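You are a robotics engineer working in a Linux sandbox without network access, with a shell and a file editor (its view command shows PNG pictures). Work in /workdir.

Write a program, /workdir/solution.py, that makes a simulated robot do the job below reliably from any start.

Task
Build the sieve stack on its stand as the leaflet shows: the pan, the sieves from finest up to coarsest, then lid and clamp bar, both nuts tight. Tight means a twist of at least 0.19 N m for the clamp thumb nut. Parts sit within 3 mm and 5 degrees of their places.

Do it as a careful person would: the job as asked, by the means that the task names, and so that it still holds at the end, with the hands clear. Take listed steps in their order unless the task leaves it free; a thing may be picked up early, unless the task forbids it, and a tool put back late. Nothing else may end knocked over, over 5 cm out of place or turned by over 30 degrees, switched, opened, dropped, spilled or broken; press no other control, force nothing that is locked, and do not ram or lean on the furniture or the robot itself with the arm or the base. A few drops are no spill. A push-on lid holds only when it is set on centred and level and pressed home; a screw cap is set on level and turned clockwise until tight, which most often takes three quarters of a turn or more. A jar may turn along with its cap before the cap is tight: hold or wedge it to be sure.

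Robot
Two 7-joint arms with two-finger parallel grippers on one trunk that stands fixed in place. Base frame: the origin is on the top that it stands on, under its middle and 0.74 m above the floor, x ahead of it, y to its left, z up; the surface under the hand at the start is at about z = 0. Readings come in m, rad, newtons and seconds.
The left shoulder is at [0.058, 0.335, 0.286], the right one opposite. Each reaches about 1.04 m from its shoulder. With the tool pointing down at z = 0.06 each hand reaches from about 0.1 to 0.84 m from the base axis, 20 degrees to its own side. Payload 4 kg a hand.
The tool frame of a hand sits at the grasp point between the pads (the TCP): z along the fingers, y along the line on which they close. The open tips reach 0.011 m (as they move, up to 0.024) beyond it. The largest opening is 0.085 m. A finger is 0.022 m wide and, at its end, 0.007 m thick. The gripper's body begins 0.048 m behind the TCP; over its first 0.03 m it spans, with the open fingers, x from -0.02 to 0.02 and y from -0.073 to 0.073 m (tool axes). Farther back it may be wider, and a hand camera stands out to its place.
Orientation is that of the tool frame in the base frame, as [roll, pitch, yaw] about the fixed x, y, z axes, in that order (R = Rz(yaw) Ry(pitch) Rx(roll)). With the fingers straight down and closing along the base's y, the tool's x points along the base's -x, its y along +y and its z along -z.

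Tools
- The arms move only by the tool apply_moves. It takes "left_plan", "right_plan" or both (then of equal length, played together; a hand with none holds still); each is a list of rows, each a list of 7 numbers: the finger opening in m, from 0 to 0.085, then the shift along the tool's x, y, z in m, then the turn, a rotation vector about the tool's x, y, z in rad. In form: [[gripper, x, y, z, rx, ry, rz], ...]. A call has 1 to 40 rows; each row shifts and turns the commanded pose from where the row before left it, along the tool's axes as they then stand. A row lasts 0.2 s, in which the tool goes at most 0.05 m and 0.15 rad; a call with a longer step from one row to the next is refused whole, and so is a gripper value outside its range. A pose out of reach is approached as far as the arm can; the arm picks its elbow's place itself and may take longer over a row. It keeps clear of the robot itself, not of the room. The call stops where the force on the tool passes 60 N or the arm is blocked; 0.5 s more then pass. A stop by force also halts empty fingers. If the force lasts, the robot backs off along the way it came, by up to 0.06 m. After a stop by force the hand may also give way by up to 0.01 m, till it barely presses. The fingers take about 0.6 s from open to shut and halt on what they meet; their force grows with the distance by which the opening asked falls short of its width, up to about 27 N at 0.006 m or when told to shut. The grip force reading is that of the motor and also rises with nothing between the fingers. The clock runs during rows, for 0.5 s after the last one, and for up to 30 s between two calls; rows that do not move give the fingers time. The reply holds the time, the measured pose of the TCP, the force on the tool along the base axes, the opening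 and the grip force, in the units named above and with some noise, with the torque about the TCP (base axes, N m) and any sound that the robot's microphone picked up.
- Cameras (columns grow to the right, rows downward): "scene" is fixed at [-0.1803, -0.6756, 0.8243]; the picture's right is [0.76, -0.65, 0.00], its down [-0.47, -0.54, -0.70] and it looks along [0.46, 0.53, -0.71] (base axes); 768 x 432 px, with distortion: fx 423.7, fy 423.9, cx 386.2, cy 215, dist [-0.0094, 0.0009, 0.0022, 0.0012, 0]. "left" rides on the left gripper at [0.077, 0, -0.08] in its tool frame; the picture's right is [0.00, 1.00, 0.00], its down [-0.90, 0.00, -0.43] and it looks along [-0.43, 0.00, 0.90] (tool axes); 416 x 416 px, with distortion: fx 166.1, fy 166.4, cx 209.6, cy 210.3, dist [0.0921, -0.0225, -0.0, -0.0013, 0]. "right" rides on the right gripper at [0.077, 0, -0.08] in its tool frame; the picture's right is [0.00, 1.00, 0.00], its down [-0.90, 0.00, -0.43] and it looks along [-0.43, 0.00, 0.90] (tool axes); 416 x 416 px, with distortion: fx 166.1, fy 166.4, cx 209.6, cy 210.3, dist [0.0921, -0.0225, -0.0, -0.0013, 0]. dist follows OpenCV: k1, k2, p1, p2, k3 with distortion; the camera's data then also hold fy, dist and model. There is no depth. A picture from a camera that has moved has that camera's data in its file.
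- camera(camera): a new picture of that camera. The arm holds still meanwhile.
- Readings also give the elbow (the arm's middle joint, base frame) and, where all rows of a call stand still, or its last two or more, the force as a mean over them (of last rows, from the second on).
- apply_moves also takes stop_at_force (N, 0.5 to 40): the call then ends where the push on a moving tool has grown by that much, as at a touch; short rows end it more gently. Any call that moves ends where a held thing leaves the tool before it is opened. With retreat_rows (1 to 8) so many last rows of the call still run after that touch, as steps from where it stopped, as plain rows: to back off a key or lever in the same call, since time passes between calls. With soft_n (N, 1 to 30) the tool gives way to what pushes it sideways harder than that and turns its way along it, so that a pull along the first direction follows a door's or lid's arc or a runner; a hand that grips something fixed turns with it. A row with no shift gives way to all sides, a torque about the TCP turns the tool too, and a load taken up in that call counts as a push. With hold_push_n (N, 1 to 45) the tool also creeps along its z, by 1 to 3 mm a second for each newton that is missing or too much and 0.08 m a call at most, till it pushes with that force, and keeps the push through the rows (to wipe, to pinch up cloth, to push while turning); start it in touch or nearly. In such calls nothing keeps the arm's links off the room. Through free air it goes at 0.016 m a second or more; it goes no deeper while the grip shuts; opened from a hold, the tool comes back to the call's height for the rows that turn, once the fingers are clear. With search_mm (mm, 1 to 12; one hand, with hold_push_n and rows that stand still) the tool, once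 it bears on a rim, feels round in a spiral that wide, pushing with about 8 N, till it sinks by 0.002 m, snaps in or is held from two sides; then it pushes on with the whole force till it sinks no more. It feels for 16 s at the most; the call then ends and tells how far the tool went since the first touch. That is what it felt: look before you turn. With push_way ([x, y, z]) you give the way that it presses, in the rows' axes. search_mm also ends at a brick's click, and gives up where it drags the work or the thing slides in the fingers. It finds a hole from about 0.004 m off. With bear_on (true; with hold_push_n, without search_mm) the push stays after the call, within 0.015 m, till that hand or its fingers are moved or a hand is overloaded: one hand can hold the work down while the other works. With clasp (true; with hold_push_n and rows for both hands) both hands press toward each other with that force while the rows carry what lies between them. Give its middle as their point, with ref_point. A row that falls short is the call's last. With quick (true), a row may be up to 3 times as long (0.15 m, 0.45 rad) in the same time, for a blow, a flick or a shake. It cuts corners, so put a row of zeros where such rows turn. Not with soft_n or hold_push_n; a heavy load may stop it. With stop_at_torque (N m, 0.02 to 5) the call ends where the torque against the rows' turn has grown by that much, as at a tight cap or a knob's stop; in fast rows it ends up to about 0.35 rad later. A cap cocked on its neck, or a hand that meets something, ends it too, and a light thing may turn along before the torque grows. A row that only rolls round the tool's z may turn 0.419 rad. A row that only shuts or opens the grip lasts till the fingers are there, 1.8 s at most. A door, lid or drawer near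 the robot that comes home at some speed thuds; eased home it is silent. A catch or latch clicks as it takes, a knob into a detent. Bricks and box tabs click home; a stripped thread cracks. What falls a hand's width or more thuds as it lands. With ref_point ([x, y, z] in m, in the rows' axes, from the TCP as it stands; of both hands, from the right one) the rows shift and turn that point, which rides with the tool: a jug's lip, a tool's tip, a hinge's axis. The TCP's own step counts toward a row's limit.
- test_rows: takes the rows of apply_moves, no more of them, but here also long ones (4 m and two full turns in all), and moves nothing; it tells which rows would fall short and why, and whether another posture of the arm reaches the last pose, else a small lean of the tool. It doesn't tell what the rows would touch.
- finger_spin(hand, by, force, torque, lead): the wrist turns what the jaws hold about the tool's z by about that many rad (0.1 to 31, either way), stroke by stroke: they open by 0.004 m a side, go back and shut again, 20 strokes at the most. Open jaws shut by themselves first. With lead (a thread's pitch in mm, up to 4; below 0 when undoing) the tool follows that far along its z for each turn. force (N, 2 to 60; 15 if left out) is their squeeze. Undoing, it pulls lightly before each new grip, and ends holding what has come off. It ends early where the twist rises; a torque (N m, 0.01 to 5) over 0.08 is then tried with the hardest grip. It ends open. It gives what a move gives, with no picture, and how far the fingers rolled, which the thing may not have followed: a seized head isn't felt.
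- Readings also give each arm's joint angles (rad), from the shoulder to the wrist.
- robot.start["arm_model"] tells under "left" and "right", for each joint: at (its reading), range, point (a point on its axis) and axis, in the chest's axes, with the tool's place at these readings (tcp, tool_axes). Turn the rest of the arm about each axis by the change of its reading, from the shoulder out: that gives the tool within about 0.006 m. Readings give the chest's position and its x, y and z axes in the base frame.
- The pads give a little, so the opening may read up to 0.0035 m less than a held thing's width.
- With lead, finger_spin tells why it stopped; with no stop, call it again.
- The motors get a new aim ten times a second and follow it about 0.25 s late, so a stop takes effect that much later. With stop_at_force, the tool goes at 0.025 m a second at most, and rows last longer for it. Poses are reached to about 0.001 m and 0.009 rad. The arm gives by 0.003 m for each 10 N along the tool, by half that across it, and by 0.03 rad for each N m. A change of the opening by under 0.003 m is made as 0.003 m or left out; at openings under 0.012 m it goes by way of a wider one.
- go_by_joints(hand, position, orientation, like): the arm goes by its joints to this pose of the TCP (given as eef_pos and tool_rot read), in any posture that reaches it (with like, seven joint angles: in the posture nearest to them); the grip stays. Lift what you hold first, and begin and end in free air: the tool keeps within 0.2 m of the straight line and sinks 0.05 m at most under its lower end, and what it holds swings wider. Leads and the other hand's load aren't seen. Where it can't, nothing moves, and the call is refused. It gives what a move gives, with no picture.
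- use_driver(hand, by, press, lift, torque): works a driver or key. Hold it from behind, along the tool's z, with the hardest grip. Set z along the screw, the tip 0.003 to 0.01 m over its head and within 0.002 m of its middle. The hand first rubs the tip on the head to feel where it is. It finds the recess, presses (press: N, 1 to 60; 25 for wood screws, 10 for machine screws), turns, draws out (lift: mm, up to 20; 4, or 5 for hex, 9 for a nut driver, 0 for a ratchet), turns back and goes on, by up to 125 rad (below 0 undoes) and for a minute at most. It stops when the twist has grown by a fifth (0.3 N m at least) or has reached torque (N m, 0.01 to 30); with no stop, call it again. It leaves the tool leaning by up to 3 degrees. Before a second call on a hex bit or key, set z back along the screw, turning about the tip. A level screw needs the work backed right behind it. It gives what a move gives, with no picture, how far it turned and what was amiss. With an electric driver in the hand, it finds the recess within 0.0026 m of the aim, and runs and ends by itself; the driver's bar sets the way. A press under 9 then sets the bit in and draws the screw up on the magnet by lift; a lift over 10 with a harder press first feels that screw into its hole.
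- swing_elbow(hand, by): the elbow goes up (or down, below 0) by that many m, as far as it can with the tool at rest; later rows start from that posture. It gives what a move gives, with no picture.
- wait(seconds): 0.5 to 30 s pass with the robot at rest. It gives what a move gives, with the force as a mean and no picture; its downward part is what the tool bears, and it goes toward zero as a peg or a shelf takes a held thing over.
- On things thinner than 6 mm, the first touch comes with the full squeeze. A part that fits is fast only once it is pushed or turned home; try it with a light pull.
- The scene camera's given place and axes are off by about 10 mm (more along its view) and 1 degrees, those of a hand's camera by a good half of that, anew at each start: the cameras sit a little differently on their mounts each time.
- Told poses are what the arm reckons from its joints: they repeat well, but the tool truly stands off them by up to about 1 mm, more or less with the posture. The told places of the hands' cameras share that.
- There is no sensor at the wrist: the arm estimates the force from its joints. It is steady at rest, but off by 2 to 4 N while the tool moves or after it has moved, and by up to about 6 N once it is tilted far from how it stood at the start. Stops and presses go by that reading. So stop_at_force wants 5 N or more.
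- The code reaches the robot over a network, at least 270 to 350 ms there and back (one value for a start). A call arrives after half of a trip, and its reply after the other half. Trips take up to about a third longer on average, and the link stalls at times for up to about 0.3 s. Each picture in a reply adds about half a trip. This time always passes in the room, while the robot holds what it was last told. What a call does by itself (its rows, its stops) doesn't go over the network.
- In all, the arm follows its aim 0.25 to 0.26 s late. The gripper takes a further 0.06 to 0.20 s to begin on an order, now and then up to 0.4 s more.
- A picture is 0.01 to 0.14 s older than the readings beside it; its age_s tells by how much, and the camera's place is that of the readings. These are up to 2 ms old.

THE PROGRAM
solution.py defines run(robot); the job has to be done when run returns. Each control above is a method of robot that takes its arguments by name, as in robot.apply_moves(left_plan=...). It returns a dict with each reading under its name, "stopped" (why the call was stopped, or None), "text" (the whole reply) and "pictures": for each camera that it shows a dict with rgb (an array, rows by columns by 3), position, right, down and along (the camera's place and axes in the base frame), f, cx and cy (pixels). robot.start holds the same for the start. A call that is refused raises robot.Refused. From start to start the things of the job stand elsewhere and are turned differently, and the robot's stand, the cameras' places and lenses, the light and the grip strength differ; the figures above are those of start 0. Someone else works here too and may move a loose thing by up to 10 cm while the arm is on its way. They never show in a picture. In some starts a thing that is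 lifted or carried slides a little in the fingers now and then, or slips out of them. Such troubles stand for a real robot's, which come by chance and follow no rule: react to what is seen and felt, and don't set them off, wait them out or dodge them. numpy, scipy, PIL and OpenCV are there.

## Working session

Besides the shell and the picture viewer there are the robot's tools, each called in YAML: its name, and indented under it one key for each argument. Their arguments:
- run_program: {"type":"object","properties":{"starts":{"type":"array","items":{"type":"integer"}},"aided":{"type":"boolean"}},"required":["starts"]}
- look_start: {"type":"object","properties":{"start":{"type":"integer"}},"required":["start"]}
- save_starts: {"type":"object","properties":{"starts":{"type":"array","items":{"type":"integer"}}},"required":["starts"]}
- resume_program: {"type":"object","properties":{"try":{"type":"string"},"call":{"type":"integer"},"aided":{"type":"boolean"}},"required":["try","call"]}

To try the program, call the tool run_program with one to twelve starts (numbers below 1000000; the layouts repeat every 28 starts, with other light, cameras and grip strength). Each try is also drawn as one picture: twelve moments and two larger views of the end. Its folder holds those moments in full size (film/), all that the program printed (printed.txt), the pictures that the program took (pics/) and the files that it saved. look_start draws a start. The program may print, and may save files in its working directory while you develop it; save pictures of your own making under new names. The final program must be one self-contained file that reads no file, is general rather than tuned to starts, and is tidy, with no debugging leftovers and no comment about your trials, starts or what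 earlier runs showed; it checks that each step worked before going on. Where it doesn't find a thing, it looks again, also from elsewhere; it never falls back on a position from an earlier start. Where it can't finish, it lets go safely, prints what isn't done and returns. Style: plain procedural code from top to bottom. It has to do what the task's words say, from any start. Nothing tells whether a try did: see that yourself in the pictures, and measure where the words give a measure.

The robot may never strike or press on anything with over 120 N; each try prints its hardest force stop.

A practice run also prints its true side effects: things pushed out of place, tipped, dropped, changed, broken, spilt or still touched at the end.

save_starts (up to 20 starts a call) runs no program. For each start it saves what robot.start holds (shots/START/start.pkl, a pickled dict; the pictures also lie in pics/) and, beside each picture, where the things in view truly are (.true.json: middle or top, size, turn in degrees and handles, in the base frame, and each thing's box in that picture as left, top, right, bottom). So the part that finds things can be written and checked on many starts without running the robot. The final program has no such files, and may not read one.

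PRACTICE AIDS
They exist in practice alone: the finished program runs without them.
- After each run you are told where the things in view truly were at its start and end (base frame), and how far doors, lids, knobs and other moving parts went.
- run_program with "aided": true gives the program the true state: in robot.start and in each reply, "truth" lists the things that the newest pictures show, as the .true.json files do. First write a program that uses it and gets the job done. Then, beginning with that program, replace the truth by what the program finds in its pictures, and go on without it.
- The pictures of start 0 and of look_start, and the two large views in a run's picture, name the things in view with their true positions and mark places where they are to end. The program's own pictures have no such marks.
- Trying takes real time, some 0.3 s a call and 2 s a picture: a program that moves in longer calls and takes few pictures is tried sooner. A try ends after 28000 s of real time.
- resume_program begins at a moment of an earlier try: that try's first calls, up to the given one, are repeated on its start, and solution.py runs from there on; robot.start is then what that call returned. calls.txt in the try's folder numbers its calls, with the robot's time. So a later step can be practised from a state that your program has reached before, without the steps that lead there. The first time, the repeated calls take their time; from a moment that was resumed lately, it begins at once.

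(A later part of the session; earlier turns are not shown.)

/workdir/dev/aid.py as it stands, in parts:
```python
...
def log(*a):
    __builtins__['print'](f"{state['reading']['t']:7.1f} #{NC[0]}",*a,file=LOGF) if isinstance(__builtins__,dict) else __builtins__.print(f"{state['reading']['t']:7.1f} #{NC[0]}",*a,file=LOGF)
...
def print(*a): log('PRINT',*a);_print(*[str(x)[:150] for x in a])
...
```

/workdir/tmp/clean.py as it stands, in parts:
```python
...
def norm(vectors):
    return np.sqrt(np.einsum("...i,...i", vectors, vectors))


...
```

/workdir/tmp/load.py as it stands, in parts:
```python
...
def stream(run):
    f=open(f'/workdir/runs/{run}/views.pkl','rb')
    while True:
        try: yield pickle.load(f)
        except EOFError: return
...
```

run_program:
  starts: [0,1,7,19,11,5]
  aided: true

```text
start 0: the program ran to its end; ended at 964 s after 549 calls; force stops 0; side effects: none; picture: runs/015_start0/film.png
truly, at the start (base frame, m): sieve stand middle [0.323, -0.017, 0.117], turned 0.0 degrees; receiver pan middle [0.292, -0.499, 0.014], turned -138.0 degrees; small test sieve middle [0.054, 0.152, 0.014], turned 75.0 degrees; small test sieve middle [0.324, -0.329, 0.014], turned -92.0 degrees; small test sieve middle [0.211, 0.35, 0.014], turned -18.0 degrees; small test sieve middle [0.034, -0.13, 0.014], turned 6.0 degrees; small test sieve middle [0.509, 0.246, 0.014], turned -173.0 degrees; small test sieve middle [0.183, -0.333, 0.014], turned 84.0 degrees; small test sieve middle [0.316, 0.17, 0.014], turned -144.0 degrees; small test sieve middle [0.354, -0.188, 0.014], turned -107.0 degrees; sieve lid middle [0.218, 0.505, 0.016], turned -3.0 degrees; clamp bar middle [0.177, 0.001, 0.006], turned -87.0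 degrees; clamp thumb nut middle [0.158, 0.211, 0.008], turned 138.0 degrees; clamp thumb nut middle [0.083, 0.021, 0.008], turned 2.0 degrees; leaflet middle [0.564, -0.297, 0.133], turned -93.0 degrees
truly, at the end (base frame, m): sieve stand middle [0.323, -0.017, 0.117], turned 0.0 degrees; receiver pan middle [0.323, -0.017, 0.028], turned 177.0 degrees; small test sieve middle [0.323, -0.017, 0.048], turned -12.0 degrees; small test sieve middle [0.323, -0.017, 0.067], turned 136.0 degrees; small test sieve middle [0.324, -0.017, 0.087], turned -75.0 degrees; small test sieve middle [0.323, -0.017, 0.107], turned -78.0 degrees; small test sieve middle [0.324, -0.017, 0.127], turned 154.0 degrees; small test sieve middle [0.323, -0.017, 0.147], turned 44.0 degrees; small test sieve middle [0.323, -0.017, 0.167], turned -178.0 degrees; small test sieve middle [0.323, -0.016, 0.187], turned -54.0 degrees; sieve lid middle [0.323, -0.016, 0.21], turned -18.0 degrees; clamp bar middle [0.177, 0.001, 0.006], turned -87.0 degrees; clamp thumb nut middle [0.158, 0.211, 0.008], turned 138.0 degrees; clamp thumb nut middle [0.083, 0.021, 0.008], turned 2.0 degrees
the black isn't where it was seen; trying again
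the lid isn't where it was seen; trying again
no way to bring the bar to the stand; trying again
no way to bring the bar to the stand; trying again
no way to bring the bar to the stand; trying again
no way to bring the bar to the stand; trying again
no way to bring the bar to the stand; trying again
no way to bring the bar to the stand; trying again
no way to bring the bar to the stand; trying again
no way to bring the bar to the stand; trying again
no way to bring the bar to the stand; trying again
Stopped: no way to bring the bar to the stand. Not done: bar, first nut, second nut, tightening the nuts.

start 1: the program ran to its end; ended at 1483 s after 676 calls; force stops 0; side effects: none; picture: runs/015_start1/film.png
truly, at the start (base frame, m): sieve stand middle [0.336, 0.114, 0.117], turned 89.0 degrees; receiver pan middle [0.861, 0.034, 0.014], turned 156.0 degrees; small test sieve middle [0.216, -0.106, 0.014], turned 60.0 degrees; small test sieve middle [0.714, 0.079, 0.014], turned -1.0 degrees; small test sieve middle [-0.003, -0.149, 0.014], turned -9.0 degrees; small test sieve middle [0.525, -0.153, 0.014], turned 2.0 degrees; small test sieve middle [0.013, 0.166, 0.014], turned -20.0 degrees; small test sieve middle [0.676, -0.191, 0.014], turned 3.0 degrees; small test sieve middle [0.188, 0.096, 0.014], turned 0.0 degrees; small test sieve middle [0.522, 0.07, 0.014], turned -13.0 degrees; sieve lid middle [-0.157, -0.075, 0.016], turned -76.0 degrees; clamp bar middle [0.337, -0.152, 0.006], turned 83.0 degrees; clamp thumb nut middle [0.434, -0.105, 0.008], turned -34.0 degrees; clamp thumb nut middle [0.184, -0.268, 0.008], turned -28.0 degrees; leaflet middle [0.675, 0.287, 0.133], turned -9.0 degrees
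truly, at the end (base frame, m): sieve stand middle [0.336, 0.114, 0.117], turned 89.0 degrees; receiver pan middle [0.335, 0.114, 0.027], turned -106.0 degrees; small test sieve middle [0.336, 0.114, 0.047], turned 21.0 degrees; small test sieve middle [0.336, 0.115, 0.067], turned 88.0 degrees; small test sieve middle [0.336, 0.115, 0.087], turned 154.0 degrees; small test sieve middle [0.336, 0.114, 0.107], turned 64.0 degrees; small test sieve middle [0.336, 0.115, 0.127], turned -3.0 degrees; small test sieve middle [0.337, 0.114, 0.147], turned 69.0 degrees; small test sieve middle [0.336, 0.115, 0.167], turned 4.0 degrees; small test sieve middle [0.335, 0.114, 0.187], turned 26.0 degrees; sieve lid middle [0.336, 0.114, 0.209], turned -106.0 degrees; clamp bar middle [0.336, 0.114, 0.208], turned 89.0 degrees; clamp thumb nut middle [0.337, 0.202, 0.222], turned 89.0 degrees; clamp thumb nut middle [0.334, 0.026, 0.222], turned -173.0 degrees
The stack is built and both nuts are tight.

start 7: the program ran to its end; ended at 3056 s after 893 calls; force stops 0; side effects: none; picture: runs/015_start7/film.png
truly, at the start (base frame, m): sieve stand middle [0.361, 0.076, 0.117], turned 4.0 degrees; receiver pan middle [0.83, -0.121, 0.014], turned -116.0 degrees; small test sieve middle [0.206, -0.099, 0.014], turned -8.0 degrees; small test sieve middle [0.705, 0.048, 0.014], turned 7.0 degrees; small test sieve middle [0.045, -0.138, 0.014], turned -12.0 degrees; small test sieve middle [0.528, -0.22, 0.014], turned -161.0 degrees; small test sieve middle [0.025, 0.171, 0.014], turned -122.0 degrees; small test sieve middle [0.68, -0.091, 0.014], turned -9.0 degrees; small test sieve middle [0.175, 0.06, 0.014], turned 5.0 degrees; small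 test sieve middle [0.553, 0.067, 0.014], turned 7.0 degrees; sieve lid middle [-0.136, -0.072, 0.016], turned 17.0 degrees; clamp bar middle [0.455, -0.055, 0.006], turned 3.0 degrees; clamp thumb nut middle [0.304, -0.292, 0.008], turned 53.0 degrees; clamp thumb nut middle [0.363, -0.275, 0.008], turned -73.0 degrees; leaflet middle [0.648, 0.289, 0.133], turned -6.0 degrees
truly, at the end (base frame, m): sieve stand middle [0.361, 0.076, 0.117], turned 3.0 degrees; receiver pan middle [0.36, 0.076, 0.027], turned -86.0 degrees; small test sieve middle [0.36, 0.076, 0.047], turned -121.0 degrees; small test sieve middle [0.36, 0.076, 0.067], turned -98.0 degrees; small test sieve middle [0.36, 0.077, 0.087], turned -90.0 degrees; small test sieve middle [0.36, 0.077, 0.107], turned -169.0 degrees; small test sieve middle [0.361, 0.077, 0.127], turned 171.0 degrees; small test sieve middle [0.36, 0.077, 0.147], turned -13.0 degrees; small test sieve middle [0.361, 0.077, 0.167], turned -14.0 degrees; small test sieve middle [0.36, 0.077, 0.187], turned 5.0 degrees; sieve lid middle [0.361, 0.077, 0.209], turned 155.0 degrees; clamp bar middle [0.361, 0.077, 0.208], turned 4.0 degrees; clamp thumb nut middle [0.273, 0.071, 0.222], turned -63.0 degrees; clamp thumb nut middle [0.448, 0.082, 0.222], turned 78.0 degrees
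the second nut doesn't run down its rod; trying again
Stopped: the nuts don't get tight. Not done: tightening the nuts.

start 19: the program ran to its end; ended at 1486 s after 682 calls; force stops 0; side effects: none; picture: runs/015_start19/film.png
truly, at the start (base frame, m): sieve stand middle [0.418, 0.001, 0.117], turned -90.0 degrees; receiver pan middle [0.414, -0.494, 0.014], turned -142.0 degrees; small test sieve middle [0.258, 0.18, 0.014], turned -92.0 degrees; small test sieve middle [0.4, -0.326, 0.014], turned -85.0 degrees; small test sieve middle [0.292, 0.315, 0.014], turned -101.0 degrees; small test sieve middle [0.12, -0.13, 0.014], turned 21.0 degrees; small test sieve middle [0.469, 0.331, 0.014], turned -173.0 degrees; small test sieve middle [0.207, -0.33, 0.014], turned 12.0 degrees; small test sieve middle [0.39, 0.178, 0.014], turned -90.0 degrees; small test sieve middle [0.392, -0.193, 0.014], turned -94.0 degrees; sieve lid middle [0.295, 0.46, 0.016], turned 2.0 degrees; clamp bar middle [0.246, 0.001, 0.006], turned -91.0 degrees; clamp thumb nut middle [0.293, -0.188, 0.008], turned -96.0 degrees; clamp thumb nut middle [0.119, 0.021, 0.008], turned -172.0 degrees; leaflet middle [0.644, -0.274, 0.133], turned -78.0 degrees
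truly, at the end (base frame, m): sieve stand middle [0.418, 0.001, 0.117], turned -91.0 degrees; receiver pan middle [0.419, 0.001, 0.027], turned -39.0 degrees; small test sieve middle [0.418, 0.001, 0.047], turned -58.0 degrees; small test sieve middle [0.419, 0.002, 0.067], turned -98.0 degrees; small test sieve middle [0.419, 0.002, 0.087], turned -82.0 degrees; small test sieve middle [0.419, 0.001, 0.107], turned 152.0 degrees; small test sieve middle [0.419, 0.002, 0.127], turned -112.0 degrees; small test sieve middle [0.418, 0.001, 0.147], turned 140.0 degrees; small test sieve middle [0.419, 0.001, 0.167], turned -116.0 degrees; small test sieve middle [0.419, 0.002, 0.187], turned -27.0 degrees; sieve lid middle [0.418, 0.002, 0.209], turned -29.0 degrees; clamp bar middle [0.418, 0.002, 0.208], turned -90.0 degrees; clamp thumb nut middle [0.419, 0.089, 0.222], turned 65.0 degrees; clamp thumb nut middle [0.418, -0.087, 0.222], turned 41.0 degrees
the yellow isn't where it was seen; trying again
The stack is built and both nuts are tight.

start 11: the program ran to its end; ended at 1487 s after 825 calls; force stops 0; side effects: none; picture: runs/015_start11/film.png
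truly, at the start (base frame, m): sieve stand middle [0.461, 0.07, 0.117], turned 4.0 degrees; receiver pan middle [0.96, -0.065, 0.014], turned -148.0 degrees; small test sieve middle [0.386, -0.218, 0.014], turned 173.0 degrees; small test sieve middle [0.782, 0.018, 0.014], turned -12.0 degrees; small test sieve middle [0.066, -0.152, 0.014], turned -56.0 degrees; small test sieve middle [0.553, -0.229, 0.014], turned -179.0 degrees; small test sieve middle [0.127, 0.023, 0.014], turned 4.0 degrees; small test sieve middle [0.736, -0.181, 0.014], turned 114.0 degrees; small test sieve middle [0.262, 0.038, 0.014], turned 3.0 degrees; small test sieve middle [0.648, 0.04, 0.014], turned 0.0 degrees; sieve lid middle [-0.018, 0.163, 0.016], turned -109.0 degrees; clamp bar middle [0.469, -0.048, 0.006], turned -3.0 degrees; clamp thumb nut middle [0.232, -0.232, 0.008], turned -32.0 degrees; clamp thumb nut middle [0.274, -0.161, 0.008], turned -110.0 degrees; leaflet middle [0.808, 0.267, 0.133], turned 3.0 degrees
truly, at the end (base frame, m): sieve stand middle [0.461, 0.07, 0.117], turned 4.0 degrees; receiver pan middle [0.462, 0.07, 0.027], turned 158.0 degrees; small test sieve middle [0.463, 0.07, 0.047], turned 148.0 degrees; small test sieve middle [0.462, 0.07, 0.067], turned 0.0 degrees; small test sieve middle [0.462, 0.07, 0.087], turned 67.0 degrees; small test sieve middle [0.462, 0.07, 0.107], turned 173.0 degrees; small test sieve middle [0.462, 0.07, 0.127], turned -64.0 degrees; small test sieve middle [0.462, 0.069, 0.147], turned 134.0 degrees; small test sieve middle [0.462, 0.07, 0.167], turned 18.0 degrees; small test sieve middle [0.462, 0.07, 0.187], turned 27.0 degrees; sieve lid middle [0.462, 0.07, 0.21], turned 179.0 degrees; clamp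 bar middle [0.462, 0.07, 0.209], turned -177.0 degrees; clamp thumb nut middle [0.549, 0.076, 0.23], turned -102.0 degrees; clamp thumb nut middle [0.374, 0.064, 0.23], turned -137.0 degrees
the second nut doesn't sit right; trying again
no way to bring the second nut to the stand; trying again
no way to bring the second nut to the stand; trying again
couldn't find the second nut again; trying again
no way to bring the second nut to the stand; trying again
no way to bring the second nut to the stand; trying again
couldn't find the second nut again; trying again
no way to bring the second nut to the stand; trying again
no way to bring the second nut to the stand; trying again
Stopped: couldn't find the second nut again. Not done: second nut, tightening the nuts.

start 5: the program ran to its end; ended at 1688 s after 795 calls; force stops 0; side effects: none; picture: runs/015_start5/film.png
truly, at the start (base frame, m): sieve stand middle [0.393, -0.015, 0.117], turned -87.0 degrees; receiver pan middle [0.446, -0.521, 0.014], turned 30.0 degrees; small test sieve middle [0.096, 0.171, 0.014], turned 80.0 degrees; small test sieve middle [0.364, -0.361, 0.014], turned -84.0 degrees; small test sieve middle [0.251, 0.295, 0.014], turned -177.0 degrees; small test sieve middle [0.258, -0.214, 0.014], turned 165.0 degrees; small test sieve middle [0.54, 0.292, 0.014], turned -31.0 degrees; small test sieve middle [0.201, -0.385, 0.014], turned -74.0 degrees; small test sieve middle [0.386, 0.212, 0.014], turned -92.0 degrees; small test sieve middle [0.445, -0.212, 0.014], turned -177.0 degrees; sieve lid middle [0.265, 0.452, 0.016], turned -92.0 degrees; clamp bar middle [0.26, -0.004, 0.006], turned 101.0 degrees; clamp thumb nut middle [0.115, -0.184, 0.008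], turned -151.0 degrees; clamp thumb nut middle [0.125, -0.043, 0.008], turned 36.0 degrees; leaflet middle [0.67, -0.198, 0.133], turned -91.0 degrees
truly, at the end (base frame, m): sieve stand middle [0.394, -0.015, 0.117], turned -87.0 degrees; small test sieve middle [0.394, -0.014, 0.047], turned 71.0 degrees; small test sieve middle [0.394, -0.014, 0.067], turned -78.0 degrees; small test sieve middle [0.395, -0.014, 0.107], turned 160.0 degrees; small test sieve middle [0.394, -0.014, 0.147], turned -123.0 degrees; small test sieve middle [0.394, -0.014, 0.187], turned -91.0 degrees; sieve lid middle [0.394, -0.015, 0.209], turned -119.0 degrees; clamp bar middle [0.393, -0.014, 0.208], turned -87.0 degrees; clamp thumb nut middle [0.398, -0.103, 0.222], turned 39.0 degrees; clamp thumb nut middle [0.389, 0.073, 0.222], turned -178.0 degrees
the bar slipped out of the fingers; trying again
The stack is built and both nuts are tight.
```

```bash
cd /workdir; sed -n '/DONE second nut/,$p' runs/015_start7/log.txt | grep "spin {\|screw_down [fs]\|PRINT" | sed -e "s/'torque': 0.3, 'lead': 1.25//; s/'stopped': //; s/the twist at the wrist rose to the torque asked for/TORQUE/" | cut -c1-230 | head -60
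```

```text
 1070.8 #623    spin {'hand': 'right', 'by': 12.0, } {None, 't': 1070.8, 'fingers rolled': 12.008, 'strokes': 5} [0.4483 0.082  0.2494] [0.09 0.05 0.04]
 1128.3 #628    spin {'hand': 'right', 'by': 12.0, } {None, 't': 1128.3, 'fingers rolled': 12.008, 'strokes': 5} [0.4483 0.0818 0.2457] [-0.1   0.04  0.12]
 1184.8 #633    spin {'hand': 'right', 'by': 12.0, } {None, 't': 1184.8, 'fingers rolled': 12.008, 'strokes': 5} [0.4481 0.0815 0.2431] [-0.09 -0.08  0.08]
 1201.1 #638    spin {'hand': 'right', 'by': np.float64(1.675111843077457), } {None, 't': 1201.1, 'fingers rolled': 1.676, 'strokes': 2} [0.4478 0.0827 0.2431] [-0.03 -0.04  0.12]
 1203.1 #640 screw_down first nut 37.7 [0.4476 0.0818 0.2145] cpu 0.8
 1268.4 #649    spin {'hand': 'right', 'by': 12.0, } {None, 't': 1268.4, 'fingers rolled': 12.008, 'strokes': 5} [0.2728 0.0704 0.2475] [0.12 0.28 0.02]
 1328.7 #654    spin {'hand': 'right', 'by': 12.0, } {None, 't': 1328.7, 'fingers rolled': 12.008, 'strokes': 5} [0.2731 0.0713 0.2459] [-0.29 -0.05  0.06]
 1388.9 #659    spin {'hand': 'right', 'by': 12.0, } {None, 't': 1388.9, 'fingers rolled': 12.008, 'strokes': 5} [0.2727 0.071  0.243 ] [ 0.01 -0.17 -0.05]
 1461.4 #664    spin {'hand': 'right', 'by': 12.0, } {None, 't': 1461.4, 'fingers rolled': 9.076, 'strokes': 7} [0.2733 0.071  0.2437] [-0.25 -0.19  0.09]
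 1537.2 #669    spin {'hand': 'right', 'by': 12.0, } {None, 't': 1537.2, 'fingers rolled': 9.268, 'strokes': 5} [0.2726 0.0707 0.2445] [ 0.08  0.22 -0.11]
 1615.7 #674    spin {'hand': 'right', 'by': 12.0, } {None, 't': 1615.7, 'fingers rolled': 12.008, 'strokes': 6} [0.2729 0.0708 0.2415] [0.04 0.   0.1 ]
 1702.3 #679    spin {'hand': 'right', 'by': 12.0, } {None, 't': 1702.3, 'fingers rolled': 12.008, 'strokes': 7} [0.2724 0.0715 0.2422] [ 0.11 -0.17  0.15]
 1771.8 #684    spin {'hand': 'right', 'by': 12.0, } {None, 't': 1771.8, 'fingers rolled': 9.076, 'strokes': 7} [0.273  0.0708 0.2431] [0.33 0.22 0.16]
 1857.6 #689    spin {'hand': 'right', 'by': 12.0, } {None, 't': 1857.6, 'fingers rolled': 9.721, 'strokes': 7} [0.2723 0.0709 0.2456] [ 0.22 -0.07  0.11]
 1892.1 #694    spin {'hand': 'right', 'by': 12.0, } {'TORQUE', 't': 1892.1, 'fingers rolled': 1.885, 'strokes': 4} [0.2728 0.069  0.2428] [0.33 0.25 0.02]
 1894.2 #696 screw_down second nut 99.06600000000002 [0.272  0.0707 0.2138] cpu 1.9
 1937.0 #705    spin {'hand': 'right', 'by': 12.0, } {'TORQUE', 't': 1937.0, 'fingers rolled': 2.793, 'strokes': 4} [0.448  0.0818 0.2424] [-0.15 -0.17  0.07]
 1938.9 #707 screw_down first nut 2.793 [0.4479 0.0815 0.2139] cpu 0.3
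 2002.9 #716    spin {'hand': 'right', 'by': 12.0, } {'TORQUE', 't': 2002.9, 'fingers rolled': 5.934, 'strokes': 7} [0.2723 0.0709 0.243 ] [-0.03  0.11  0.2 ]
 2004.9 #718 screw_down second nut 5.934 [0.2722 0.0713 0.213 ] cpu 0.4
 2090.3 #727    spin {'hand': 'right', 'by': 12.0, } {None, 't': 2090.3, 'fingers rolled': 7.557, 'strokes': 8} [0.448  0.0811 0.2419] [0.07 0.08 0.11]
 2156.8 #732    spin {'hand': 'right', 'by': 12.0, } {None, 't': 2156.8, 'fingers rolled': 12.008, 'strokes': 6} [0.4478 0.081  0.2411] [0.15 0.17 0.04]
 2180.1 #737    spin {'hand': 'right', 'by': 12.0, } {'TORQUE', 't': 2180.1, 'fingers rolled': 0.681, 'strokes': 2} [0.4473 0.082  0.2423] [-0.18 -0.08  0.07]
 2182.1 #739 screw_down first nut 20.246 [0.448 0.081 0.213] cpu 0.7
 2229.9 #748    spin {'hand': 'right', 'by': 12.0, } {'TORQUE', 't': 2229.9, 'fingers rolled': 5.55, 'strokes': 4} [0.2726 0.0711 0.2431] [0.05 0.06 0.02]
 2232.0 #750 screw_down second nut 5.55 [0.2724 0.0713 0.213 ] cpu 0.4
 2300.6 #759    spin {'hand': 'right', 'by': 12.0, } {'TORQUE', 't': 2300.6, 'fingers rolled': 6.248, 'strokes': 6} [0.4481 0.0818 0.2414] [0.18 0.06 0.04]
 2302.4 #761 screw_down first nut 6.248 [0.4475 0.0811 0.213 ] cpu 0.4
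 2373.8 #770    spin {'hand': 'right', 'by': 12.0, } {None, 't': 2373.8, 'fingers rolled': 10.769, 'strokes': 6} [0.2734 0.0711 0.2429] [ 0.08 -0.22  0.02]
 2441.6 #775    spin {'hand': 'right', 'by': 12.0, } {None, 't': 2441.6, 'fingers rolled': 7.034, 'strokes': 6} [0.2718 0.0706 0.2444] [ 0.22 -0.17  0.09]
 2447.9 #780    spin {'hand': 'right', 'by': 12.0, } {'the wrist has no room to roll', 't': 2447.9, 'fingers rolled': 0.0, 'strokes': 0} [0.2721 0.0705 0.2443] [0.08 0.   0.24]
 2454.3 #785    spin {'hand': 'right', 'by': 12.0, } {'the wrist has no room to roll', 't': 2454.3, 'fingers rolled': 0.0, 'strokes': 0} [0.2722 0.0705 0.2441] [ 0.   -0.07  0.17]
 2460.9 #790    spin {'hand': 'right', 'by': 12.0, } {'the wrist has no room to roll', 't': 2460.9, 'fingers rolled': 0.0, 'strokes': 0} [0.2728 0.0704 0.2441] [-0.12  0.03  0.12]
 2467.4 #795    spin {'hand': 'right', 'by': 12.0, } {'the wrist has no room to roll', 't': 2467.4, 'fingers rolled': 0.0, 'strokes': 0} [0.2731 0.0707 0.2442] [-0.01 -0.06  0.17]
 2473.9 #800    spin {'hand': 'right', 'by': 12.0, } {'the wrist has no room to roll', 't': 2473.9, 'fingers rolled': 0.0, 'strokes': 0} [0.2733 0.0704 0.2435] [ 0.13 -0.02  0.09]
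 2480.4 #805    spin {'hand': 'right', 'by': 12.0, } {'the wrist has no room to roll', 't': 2480.4, 'fingers rolled': 0.0, 'strokes': 0} [0.2735 0.0703 0.2434] [-0.01  0.14  0.09]
 2486.9 #810    spin {'hand': 'right', 'by': 12.0, } {'the wrist has no room to roll', 't': 2486.9, 'fingers rolled': 0.0, 'strokes': 0} [0.274  0.0704 0.2424] [0.09 0.24 0.1 ]
 2493.3 #815    spin {'hand': 'right', 'by': 12.0, } {'the wrist has no room to roll', 't': 2493.3, 'fingers rolled': 0.0, 'strokes': 0} [0.2743 0.0703 0.2424] [0.04 0.05 0.11]
 2493.3 #816 PRINT the second nut doesn't run down its rod; trying again
 2570.3 #830    spin {'hand': 'right', 'by': 12.0, } {'TORQUE', 't': 2570.3, 'fingers rolled': 7.662, 'strokes': 5} [0.2728 0.0708 0.2443] [-0.17  0.02  0.12]
 2572.3 #832 screw_down second nut 7.662 [0.2719 0.0701 0.2137] cpu 0.4
 2648.9 #840    spin {'hand': 'right', 'by': 12.0, } {None, 't': 2648.9, 'fingers rolled': 7.487, 'strokes': 7} [0.4475 0.0815 0.2401] [-0.01  0.06  0.09]
 2712.8 #845    spin {'hand': 'right', 'by': 12.0, } {None, 't': 2712.8, 'fingers rolled': 12.008, 'strokes': 5} [0.4484 0.083  0.2401] [-0.12  0.07 -0.04]
 2768.5 #850    spin {'hand': 'right', 'by': 12.0, } {'TORQUE', 't': 2768.5, 'fingers rolled': 5.864, 'strokes': 5} [0.4484 0.0815 0.2418] [-0.11  0.06 -0.04]
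 2770.4 #852 screw_down first nut 25.358999999999998 [0.4476 0.0822 0.213 ] cpu 0.7
 2836.5 #861    spin {'hand': 'right', 'by': 12.0, } {'TORQUE', 't': 2836.5, 'fingers rolled': 6.039, 'strokes': 7} [0.2729 0.0713 0.2424] [ 0.09 -0.12 -0.01]
 2838.3 #863 screw_down second nut 6.039 [0.2722 0.0715 0.213 ] cpu 0.4
 2915.0 #872    spin {'hand': 'right', 'by': 12.0, } {None, 't': 2915.0, 'fingers rolled': 9.041, 'strokes': 6} [0.4485 0.083  0.2405] [0.45 0.01 0.14]
 2994.4 #877    spin {'hand': 'right', 'by': 12.0, } {'TORQUE', 't': 2994.4, 'fingers rolled': 8.587, 'strokes': 8} [0.4483 0.0821 0.2405] [ 0.06 -0.14 -0.03]
 2996.2 #879 screw_down first nut 17.628 [0.4478 0.0811 0.213 ] cpu 0.6
 3044.7 #888    spin {'hand': 'right', 'by': 12.0, } {'TORQUE', 't': 3044.7, 'fingers rolled': 5.027, 'strokes': 4} [0.2726 0.0714 0.2427] [ 0.25 -0.09  0.07]
 3046.6 #890 screw_down second nut 5.027 [0.2726 0.0706 0.213 ] cpu 0.3
 3046.6 #890 PRINT Stopped: the nuts don't get tight. Not done: tightening the nuts.
```

```bash
cd /workdir; sed -n '/DONE first nut/,$p' runs/015_start11/log.txt | cut -c1-190 | head -48
```

```text
  980.1 #575 install DONE first nut cpu 1.1
  990.0 #580    fit track nut d [-0.2  0.3  0. ] r [0. 0. 0.] m 0.92 seen 1.00 err [ 1.2 -0.6  0. ] tilt 0
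  993.2 #582    fit track nut d [-0.6 -0.   0. ] r [0. 0. 0.] m 0.87 seen 1.00 err [ 0.6 -0.6  0. ] tilt 0
  998.3 #586    fit take_hold nut d [-0.1 -0.   0. ] r [0. 0. 0.] m 0.88 seen 0.73 err [ 0.7 -0.2 -0. ] tilt 0
  998.3 #586    grip m 0.88 err [ 0.7 -0.2 -0. ] tilt 0
 1000.3 #587 pick_up second nut right hold 0 lean -0.4 w 0.027 off [0.0051 0.     0.0301] q [ 0.54  0.54 -0.    2.01 -0.13  0.98 -0.18] cpu 0.2
 1007.4 #591    fit find_top bar d [0.3 0.  0. ] r [ 0.     0.    -0.001] m 0.77 seen 0.72 err [ 0.6 -0.   1. ] tilt 0
 1009.6 #593    fit find_rod rod d [-0.6 -1.4  0. ] r [0. 0. 0.] m 0.89 seen 1.00 err [ 1.  -0.3  0. ] tilt 0
 1012.4 #595 SLID second nut [ 0.3 -0.   0.5] [ 0.001  0.026 -0.   ] m 0.63 0.73 err [-0.8  0.1 -0.3] tilt 0
 1014.2 #597    grip m 0.68 err [-0.9 -0.1 -0.8] tilt 2
 1015.9 #599    grip m 0.67 err [-0.5 -0.1  0.1] tilt 1
 1017.5 #601    grip m 0.66 err [-0.7  0.8 -0. ] tilt 2
 1017.5 #601 line_up [ 0.03  0.21 -0.04] [-0.0041  0.0028 -0.0003] F [-0.3 -0.8  0.6] cpu 0.2
 1020.1 #602    touch
 1020.1 #602 lower True at [0.3745 0.0632 0.2335] - aim [ 0.3 -0.3  6.5] F [-0.6 -1.   1.5] cpu 0.0
 1020.1 #603    grip m 0.65 err [-0.3  0.1 -0.4] tilt 2
 1022.0 #605    grip m 0.67 err [-0.4  0.2 -0.9] tilt 2
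 1022.0 #605 line_up [ 0.33 -0.32  0.15] [-0.0016  0.0013 -0.0003] F [-1.  -1.6 -0.3] cpu 0.1
 1024.6 #606    touch
 1024.6 #606 lower True at [0.3742 0.0631 0.2337] - aim [ 0.  -0.4  6.7] F [-0.2 -3.3  1.8] cpu 0.0
 1024.6 #607    grip m 0.66 err [-0.4 -0.1 -0.4] tilt 2
 1026.5 #609    grip m 0.70 err [-0.6  0.4 -0.1] tilt 1
 1028.1 #611    grip m 0.67 err [ 0.1  0.6 -0.2] tilt 2
 1028.1 #611 line_up [-0.15  0.03 -0.17] [-0.0016  0.0012 -0.0007] F [ 0.3 -2.4  0.7] cpu 0.1
 1030.7 #612    touch
 1030.7 #612 lower True at [0.3747 0.0636 0.2335] - aim [-0.5  0.1  6.5] F [ 0.1 -3.4  1.8] cpu 0.0
 1030.7 #613    grip m 0.66 err [-0.   0.8 -0.7] tilt 2
 1032.6 #615    grip m 0.69 err [ 0.1  0.9 -0.1] tilt 2
 1034.2 #617    grip m 0.70 err [ 0.1  0.9 -0.2] tilt 2
 1035.9 #619    grip m 0.71 err [-0.7  0.7 -0.6] tilt 2
 1037.5 #621    grip m 0.68 err [-0.2  0.9 -0.7] tilt 2
 1037.5 #621 line_up [ 0.03 -0.53  0.32] [-0.0022  0.0011 -0.0003] F [-0.1 -2.9  0.1] cpu 0.3
 1040.3 #622 lower False at [0.3738 0.0648 0.2277] - aim [-1.   0.4  0.7] F [-2.1 -4.3  2.5] cpu 0.0
 1040.3 #623    grip m 0.63 err [ 0.2  0.5 -0.3] tilt 2
 1042.6 #624    touch
 1042.6 #624 lower True at [0.3731 0.0647 0.2215] - aim [-1.   0.2  7.5] F [-1.9 -4.   1.7] cpu 0.0
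 1042.6 #625    grip m 0.63 err [-0.7  0.5 -0.7] tilt 0
 1044.4 #627    fit check_seat nut d [-4.   1.4 -1.8] r [0. 0. 0.] m 0.71 seen 1.00 err [-3.8  0.9 -1.8] tilt 0
 1044.4 #627 install RAISED the second nut doesn't sit right
 1044.4 #627 PRINT the second nut doesn't sit right; trying again
 1055.5 #634    fit lies_on_stack nut d [-0.8  0.6  7.9] r [-0.007  0.084  0.034] m 0.85 seen 1.00 err [0.3 1.1 4.9] tilt 0
 1057.2 #635 lies_on_stack second nut True cpu 0.2
 1057.2 #635 hand_over RAISED no way to bring the second nut to the stand
 1057.2 #635 install RAISED no way to bring the second nut to the stand
 1057.2 #635 PRINT no way to bring the second nut to the stand; trying again
 1062.1 #639    fit lies_on_stack nut d [-1.3 -0.4  5.3] r [-0.043  0.092 -0.005] m 0.86 seen 1.00 err [-0.2  0.3  2.3] tilt 0
 1063.7 #640 lies_on_stack second nut True cpu 0.2
 1063.7 #640 hand_over RAISED no way to bring the second nut to the stand
```

```bash
cd /workdir/tmp; cat > b4.py <<'EOF'
from load import *
import re
for run in sys.argv[1:]:
    L=open(f'../runs/{run}/log.txt').read().split('\n')
    sp={int(re.search(r'#(\d+)',l)[1]):l for l in L if 'spin {' in l}
    prev=None;first=True
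    for rec in stream(run):
        call,hand,rd,p,truth=rec[:5]
        if call<min(sp)-3: continue
        pos=np.array(rd[hand+'_eef_pos']);T=[t for t in truth if t['name'].endswith('nut')]
        t=min(T,key=lambda t:S.norm(np.array(t['centre'])-pos))
        if first: print(t);first=False
        if call-1 in sp:
            l=sp[call-1];rolled=float(re.search(r"rolled': ([\d.]+)",l)[1]);st=re.search(r"strokes': (\d+)",l)[1]
            d=np.radians(prev['yaw']-t['yaw'])%(2*np.pi)
            print(run[4:],call,'nut',t['centre'],f"rolled {rolled:.2f} ({rolled%(2*np.pi):.2f}) turned mod {d:.2f} strokes {st}",'TORQUE' if 'torque asked' in l else '','q7',rd[hand+'_joint angles'][6],'hand-nut',((pos-t['centre'])*1000).round(1),'w',rd[hand+'_gripper_width'],'rot',np.round(rd[hand+'_tool_rot'],2))
        prev=t
EOF
python b4.py 015_start7 015_start1 015_start19 015_start5 | cut -c1-200; grep -h -o "right_grasp_force.*" ../runs/015_start7/calls.txt | head -2
```

```text
{'name': 'clamp thumb nut', 'centre': [0.448, 0.082, 0.23], 'size': [0.027, 0.027, 0.016], 'yaw': -116.0, 'tilt': 0, 'foot_top_z': [0.222, 0.238]}
start7 624 nut [0.448, 0.082, 0.228] rolled 12.01 (5.72) turned mod 5.69 strokes 5  q7 -2.667 hand-nut [ 0.3  0.  21.4] w 0.0408 rot [ 3.14  0.   -2.06]
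start7 629 nut [0.448, 0.082, 0.225] rolled 12.01 (5.72) turned mod 5.62 strokes 5  q7 -2.677 hand-nut [ 0.3 -0.2 20.7] w 0.0403 rot [-3.14  0.02 -2.06]
start7 634 nut [0.448, 0.082, 0.223] rolled 12.01 (5.72) turned mod 5.72 strokes 5  q7 -2.677 hand-nut [ 0.1 -0.5 20.1] w 0.0393 rot [ 3.14  0.   -2.05]
start7 639 nut [0.448, 0.082, 0.223] rolled 1.68 (1.68) turned mod 1.69 strokes 2  q7 -1.868 hand-nut [-0.2  0.7 20.1] w 0.0393 rot [ 3.14  0.   -1.16]
start7 650 nut [0.273, 0.071, 0.228] rolled 12.01 (5.72) turned mod 5.69 strokes 5  q7 -2.815 hand-nut [-0.2 -0.6 19.5] w 0.0393 rot [ 3.13 -0.   -2.05]
start7 655 nut [0.273, 0.071, 0.225] rolled 12.01 (5.72) turned mod 5.72 strokes 5  q7 -2.824 hand-nut [ 0.1  0.3 20.9] w 0.0393 rot [ 3.14  0.01 -2.04]
start7 660 nut [0.273, 0.071, 0.223] rolled 12.01 (5.72) turned mod 5.76 strokes 5  q7 -2.81 hand-nut [-0.3  0.  20. ] w 0.0403 rot [ 3.14 -0.   -2.05]
start7 665 nut [0.273, 0.071, 0.222] rolled 9.08 (2.79) turned mod 3.53 strokes 7  q7 -3.058 hand-nut [ 0.3  0.  21.7] w 0.0395 rot [-3.14 -0.01 -2.8 ]
start7 670 nut [0.273, 0.071, 0.222] rolled 9.27 (2.98) turned mod 0.00 strokes 5  q7 -3.058 hand-nut [-0.4 -0.3 22.5] w 0.04 rot [ 3.14 -0.   -2.61]
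start7 675 nut [0.273, 0.071, 0.222] rolled 12.01 (5.72) turned mod 0.00 strokes 6  q7 -2.925 hand-nut [-0.1 -0.2 19.5] w 0.0408 rot [ 3.14 -0.   -2.05]
start7 680 nut [0.273, 0.071, 0.222] rolled 12.01 (5.72) turned mod 0.00 strokes 7  q7 -2.423 hand-nut [-0.6  0.5 20.2] w 0.0408 rot [-3.14  0.01 -1.52]
start7 685 nut [0.273, 0.071, 0.222] rolled 9.08 (2.79) turned mod 0.00 strokes 7  q7 -3.061 hand-nut [ 0.  -0.2 21.1] w 0.0403 rot [ 3.14 -0.   -2.45]
start7 690 nut [0.273, 0.071, 0.222] rolled 9.72 (3.44) turned mod 0.00 strokes 7  q7 -3.056 hand-nut [-0.7 -0.1 23.6] w 0.0403 rot [-3.14 -0.   -2.39]
start7 695 nut [0.273, 0.071, 0.222] rolled 1.89 (1.89) turned mod 0.00 strokes 4 TORQUE q7 -2.217 hand-nut [-0.2 -2.  20.8] w 0.0403 rot [ 3.14  0.   -1.4 ]
start7 706 nut [0.448, 0.082, 0.222] rolled 2.79 (2.79) turned mod 3.02 strokes 4 TORQUE q7 -0.267 hand-nut [ 0.  -0.2 20.4] w 0.0403 rot [3.14 0.   0.59]
start7 717 nut [0.273, 0.071, 0.222] rolled 5.93 (5.93) turned mod 0.02 strokes 7 TORQUE q7 -1.646 hand-nut [-0.7 -0.1 21. ] w 0.0403 rot [-3.14  0.   -0.87]
start7 728 nut [0.448, 0.082, 0.222] rolled 7.56 (1.27) turned mod 0.02 strokes 8  q7 0.232 hand-nut [ 0.  -0.9 19.9] w 0.0403 rot [3.14 0.01 1.13]
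start7 733 nut [0.448, 0.082, 0.222] rolled 12.01 (5.72) turned mod 0.00 strokes 6  q7 -2.765 hand-nut [-0.2 -1.  19.1] w 0.0403 rot [-3.14  0.   -2.15]
start7 738 nut [0.448, 0.082, 0.222] rolled 0.68 (0.68) turned mod 0.00 strokes 2 TORQUE q7 -0.84 hand-nut [-0.7  0.  20.3] w 0.0403 rot [-3.14 -0.   -0.02]
start7 749 nut [0.273, 0.071, 0.222] rolled 5.55 (5.55) turned mod 0.00 strokes 4 TORQUE q7 -2.154 hand-nut [-0.4  0.1 21.1] w 0.0403 rot [ 3.14  0.   -1.41]
start7 760 nut [0.448, 0.082, 0.222] rolled 6.25 (6.25) turned mod 0.00 strokes 6 TORQUE q7 -0.3 hand-nut [ 0.1 -0.2 19.4] w 0.0403 rot [-3.14  0.    0.55]
start7 771 nut [0.273, 0.071, 0.222] rolled 10.77 (4.49) turned mod 6.27 strokes 6  q7 -3.081 hand-nut [ 0.4  0.1 20.9] w 0.0408 rot [ 3.14 -0.   -2.75]
start7 776 nut [0.273, 0.071, 0.222] rolled 7.03 (0.75) turned mod 0.00 strokes 6  q7 -3.081 hand-nut [-1.2 -0.4 22.4] w 0.0403 rot [ 3.14 -0.   -2.84]
start7 781 nut [0.273, 0.071, 0.222] rolled 0.00 (0.00) turned mod 0.00 strokes 0  q7 -3.061 hand-nut [-0.9 -0.5 22.3] w 0.0265 rot [ 3.13 -0.   -3.05]
start7 786 nut [0.273, 0.071, 0.222] rolled 0.00 (0.00) turned mod 0.00 strokes 0  q7 -3.063 hand-nut [-0.8 -0.5 22.1] w 0.0265 rot [ 3.13  0.   -3.06]
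start7 791 nut [0.273, 0.071, 0.222] rolled 0.00 (0.00) turned mod 0.00 strokes 0  q7 -3.065 hand-nut [-0.2 -0.6 22.1] w 0.0265 rot [ 3.12  0.   -3.06]
start7 796 nut [0.273, 0.071, 0.222] rolled 0.00 (0.00) turned mod 0.00 strokes 0  q7 -3.065 hand-nut [ 0.1 -0.3 22.2] w 0.0265 rot [ 3.12  0.   -3.06]
start7 801 nut [0.273, 0.071, 0.222] rolled 0.00 (0.00) turned mod 0.00 strokes 0  q7 -3.063 hand-nut [ 0.3 -0.6 21.5] w 0.0268 rot [ 3.12  0.   -3.07]
start7 806 nut [0.273, 0.071, 0.222] rolled 0.00 (0.00) turned mod 0.00 strokes 0  q7 -3.061 hand-nut [ 0.5 -0.7 21.4] w 0.0268 rot [ 3.12  0.   -3.07]
start7 811 nut [0.273, 0.071, 0.222] rolled 0.00 (0.00) turned mod 0.00 strokes 0  q7 -3.065 hand-nut [ 1.  -0.6 20.4] w 0.0268 rot [ 3.11  0.01 -3.08]
start7 816 nut [0.273, 0.071, 0.222] rolled 0.00 (0.00) turned mod 0.00 strokes 0  q7 -3.068 hand-nut [ 1.3 -0.7 20.4] w 0.0268 rot [ 3.11  0.01 -3.08]
start7 831 nut [0.273, 0.071, 0.222] rolled 7.66 (1.38) turned mod 0.00 strokes 5 TORQUE q7 -1.306 hand-nut [-0.2 -0.2 22.3] w 0.0403 rot [ 3.14  0.   -0.37]
start7 841 nut [0.448, 0.082, 0.222] rolled 7.49 (1.20) turned mod 0.00 strokes 7  q7 -1.679 hand-nut [-0.5 -0.5 18.1] w 0.04 rot [-3.14 -0.   -0.97]
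start7 846 nut [0.448, 0.082, 0.222] rolled 12.01 (5.72) turned mod 0.00 strokes 5  q7 -2.403 hand-nut [ 0.4  1.  18.1] w 0.0408 rot [-3.14  0.01 -1.76]
start7 851 nut [0.448, 0.082, 0.222] rolled 5.86 (5.86) turned mod 0.00 strokes 5 TORQUE q7 0.15 hand-nut [ 0.4 -0.5 19.8] w 0.0403 rot [-3.14  0.    1.07]
start7 862 nut [0.273, 0.071, 0.222] rolled 6.04 (6.04) turned mod 0.00 strokes 7 TORQUE q7 -2.583 hand-nut [-0.1  0.3 20.4] w 0.0403 rot [ 3.14  0.01 -1.9 ]
start7 873 nut [0.448, 0.082, 0.222] rolled 9.04 (2.76) turned mod 0.00 strokes 6  q7 -2.648 hand-nut [ 0.5  1.  18.5] w 0.0403 rot [-3.14  0.   -2.02]
start7 878 nut [0.448, 0.082, 0.222] rolled 8.59 (2.30) turned mod 0.00 strokes 8 TORQUE q7 -2.218 hand-nut [ 0.3  0.1 18.5] w 0.0403 rot [ 3.14  0.01 -1.56]
start7 889 nut [0.273, 0.071, 0.222] rolled 5.03 (5.03) turned mod 0.00 strokes 4 TORQUE q7 -2.155 hand-nut [-0.4  0.4 20.7] w 0.0403 rot [-3.14  0.01 -1.42]
{'name': 'clamp thumb nut', 'centre': [0.337, 0.202, 0.23], 'size': [0.027, 0.027, 0.016], 'yaw': -97.0, 'tilt': 0, 'foot_top_z': [0.222, 0.238]}
start1 611 nut [0.337, 0.202, 0.228] rolled 12.01 (5.72) turned mod 5.74 strokes 5  q7 2.627 hand-nut [-0.3 -0.2 20.1] w 0.0405 rot [ 3.14  0.   -3.1 ]
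start1 616 nut [0.337, 0.202, 0.225] rolled 12.01 (5.72) turned mod 5.71 strokes 5  q7 2.641 hand-nut [ 0.6 -0.2 21. ] w 0.0408 rot [-3.14 -0.   -3.1 ]
start1 621 nut [0.337, 0.202, 0.223] rolled 12.01 (5.72) turned mod 5.74 strokes 5  q7 2.642 hand-nut [-0.1 -0.1 20.5] w 0.0408 rot [-3.14  0.   -3.1 ]
start1 626 nut [0.337, 0.202, 0.222] rolled 1.68 (1.68) turned mod 1.68 strokes 2  q7 1.731 hand-nut [ 0.5 -0.3 22.2] w 0.0408 rot [-3.14  0.   -2.2 ]
start1 637 nut [0.334, 0.026, 0.228] rolled 12.01 (5.72) turned mod 5.72 strokes 5  q7 2.522 hand-nut [-0.6 -0.1 20.3] w 0.0408 rot [3.14 0.   2.4 ]
start1 642 nut [0.334, 0.026, 0.225] rolled 12.01 (5.72) turned mod 5.69 strokes 5  q7 2.52 hand-nut [ 0.1 -0.4 21.2] w 0.0408 rot [-3.14  0.    2.4 ]
start1 647 nut [0.334, 0.026, 0.223] rolled 12.01 (5.72) turned mod 5.65 strokes 5  q7 2.508 hand-nut [-0.1 -0.6 20.6] w 0.0405 rot [3.14 0.   2.4 ]
start1 652 nut [0.334, 0.026, 0.222] rolled 4.01 (4.01) turned mod 3.49 strokes 4 TORQUE q7 1.134 hand-nut [ 0.  -0.1 21.2] w 0.0393 rot [ 3.14  0.01 -2.27]
start1 663 nut [0.337, 0.202, 0.222] rolled 2.86 (2.86) turned mod 3.02 strokes 4 TORQUE q7 -0.129 hand-nut [ 0.4 -0.4 21. ] w 0.0405 rot [-3.14 -0.   -0.31]
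start1 673 nut [0.334, 0.026, 0.222] rolled 0.38 (0.38) turned mod 0.00 strokes 2 TORQUE q7 0.391 hand-nut [-0.4  0.2 20.9] w 0.0405 rot [ 3.14 -0.   -1.26]
{'name': 'clamp thumb nut', 'centre': [0.419, 0.089, 0.23], 'size': [0.027, 0.027, 0.016], 'yaw': -128.0, 'tilt': 0, 'foot_top_z': [0.222, 0.238]}
start19 616 nut [0.419, 0.089, 0.228] rolled 12.01 (5.72) turned mod 5.69 strokes 5  q7 -2.475 hand-nut [ 0.7  1.1 20.5] w 0.0403 rot [ 3.14 -0.   -1.79]
start19 621 nut [0.419, 0.089, 0.225] rolled 12.01 (5.72) turned mod 5.67 strokes 5  q7 -2.482 hand-nut [ 0.5  0.9 20.3] w 0.0399 rot [ 3.13  0.   -1.79]
start19 626 nut [0.419, 0.089, 0.223] rolled 12.01 (5.72) turned mod 5.72 strokes 5  q7 -2.487 hand-nut [ 0.9  1.4 20.4] w 0.0393 rot [ 3.14  0.   -1.79]
start19 631 nut [0.419, 0.089, 0.222] rolled 1.68 (1.68) turned mod 1.69 strokes 2  q7 -1.679 hand-nut [ 0.6  0.9 21.1] w 0.0393 rot [-3.14 -0.   -0.89]
start19 642 nut [0.418, -0.087, 0.228] rolled 12.01 (5.72) turned mod 5.72 strokes 5  q7 -2.756 hand-nut [ 0.   0.7 21.8] w 0.0393 rot [ 3.14  0.   -2.31]
start19 647 nut [0.418, -0.087, 0.225] rolled 12.01 (5.72) turned mod 5.67 strokes 5  q7 -2.522 hand-nut [ 0.4  0.7 21.3] w 0.0393 rot [ 3.13  0.   -2.31]
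start19 652 nut [0.418, -0.087, 0.223] rolled 12.01 (5.72) turned mod 5.74 strokes 5  q7 -2.532 hand-nut [ 0.3  0.9 20.1] w 0.0393 rot [-3.14  0.01 -2.31]
start19 657 nut [0.418, -0.087, 0.222] rolled 3.88 (3.88) turned mod 3.49 strokes 4 TORQUE q7 -0.923 hand-nut [ 0.3  1.2 21.2] w 0.0393 rot [ 3.14 -0.   -0.61]
start19 668 nut [0.419, 0.089, 0.222] rolled 3.16 (3.16) turned mod 3.00 strokes 5 TORQUE q7 -0.195 hand-nut [ 0.   0.7 21.4] w 0.0397 rot [3.14 0.   0.69]
start19 679 nut [0.418, -0.087, 0.222] rolled 0.04 (0.04) turned mod 0.03 strokes 2 TORQUE q7 -0.188 hand-nut [ 0.1  1.1 20.5] w 0.0393 rot [3.14 0.   0.4 ]
{'name': 'clamp thumb nut', 'centre': [0.389, 0.073, 0.23], 'size': [0.027, 0.027, 0.016], 'yaw': -8.0, 'tilt': 0, 'foot_top_z': [0.222, 0.238]}
start5 730 nut [0.389, 0.073, 0.228] rolled 12.01 (5.72) turned mod 5.69 strokes 5  q7 -2.468 hand-nut [-0.8  0.5 21.6] w 0.0405 rot [ 3.13 -0.01 -1.78]
start5 735 nut [0.389, 0.073, 0.225] rolled 12.01 (5.72) turned mod 5.71 strokes 5  q7 -2.477 hand-nut [-0.8  0.5 21.1] w 0.0391 rot [ 3.13 -0.   -1.8 ]
start5 740 nut [0.389, 0.073, 0.223] rolled 12.01 (5.72) turned mod 5.72 strokes 5  q7 -2.47 hand-nut [-1.2  0.3 21.5] w 0.0391 rot [ 3.13  0.   -1.79]
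start5 745 nut [0.389, 0.073, 0.222] rolled 1.68 (1.68) turned mod 1.68 strokes 2  q7 -1.688 hand-nut [-1.2  1.  21.5] w 0.0391 rot [ 3.14  0.   -0.89]
start5 756 nut [0.398, -0.103, 0.228] rolled 12.01 (5.72) turned mod 5.72 strokes 6  q7 -0.087 hand-nut [-0.7  0.9 20.6] w 0.0391 rot [ 3.14 -0.    0.58]
start5 761 nut [0.398, -0.103, 0.225] rolled 12.01 (5.72) turned mod 5.76 strokes 6  q7 -0.106 hand-nut [-0.5  0.8 21.5] w 0.0391 rot [-3.14 -0.    0.56]
start5 766 nut [0.398, -0.103, 0.223] rolled 12.01 (5.72) turned mod 5.74 strokes 6  q7 -0.115 hand-nut [-0.3  1.2 20.8] w 0.0391 rot [3.14 0.01 0.57]
start5 771 nut [0.398, -0.103, 0.222] rolled 3.39 (3.39) turned mod 3.28 strokes 5 TORQUE q7 0.08 hand-nut [-0.2  1.1 21.2] w 0.0394 rot [3.14 0.   0.77]
start5 781 nut [0.389, 0.073, 0.222] rolled 3.12 (3.12) turned mod 3.04 strokes 3 TORQUE q7 -2.491 hand-nut [-0.8  0.8 21.8] w 0.0391 rot [-3.14 -0.   -1.84]
start5 792 nut [0.398, -0.103, 0.222] rolled 0.04 (0.04) turned mod 0.05 strokes 2 TORQUE q7 -0.733 hand-nut [-0.6  0.8 21.8] w 0.0391 rot [ 3.14  0.   -0.17]
```

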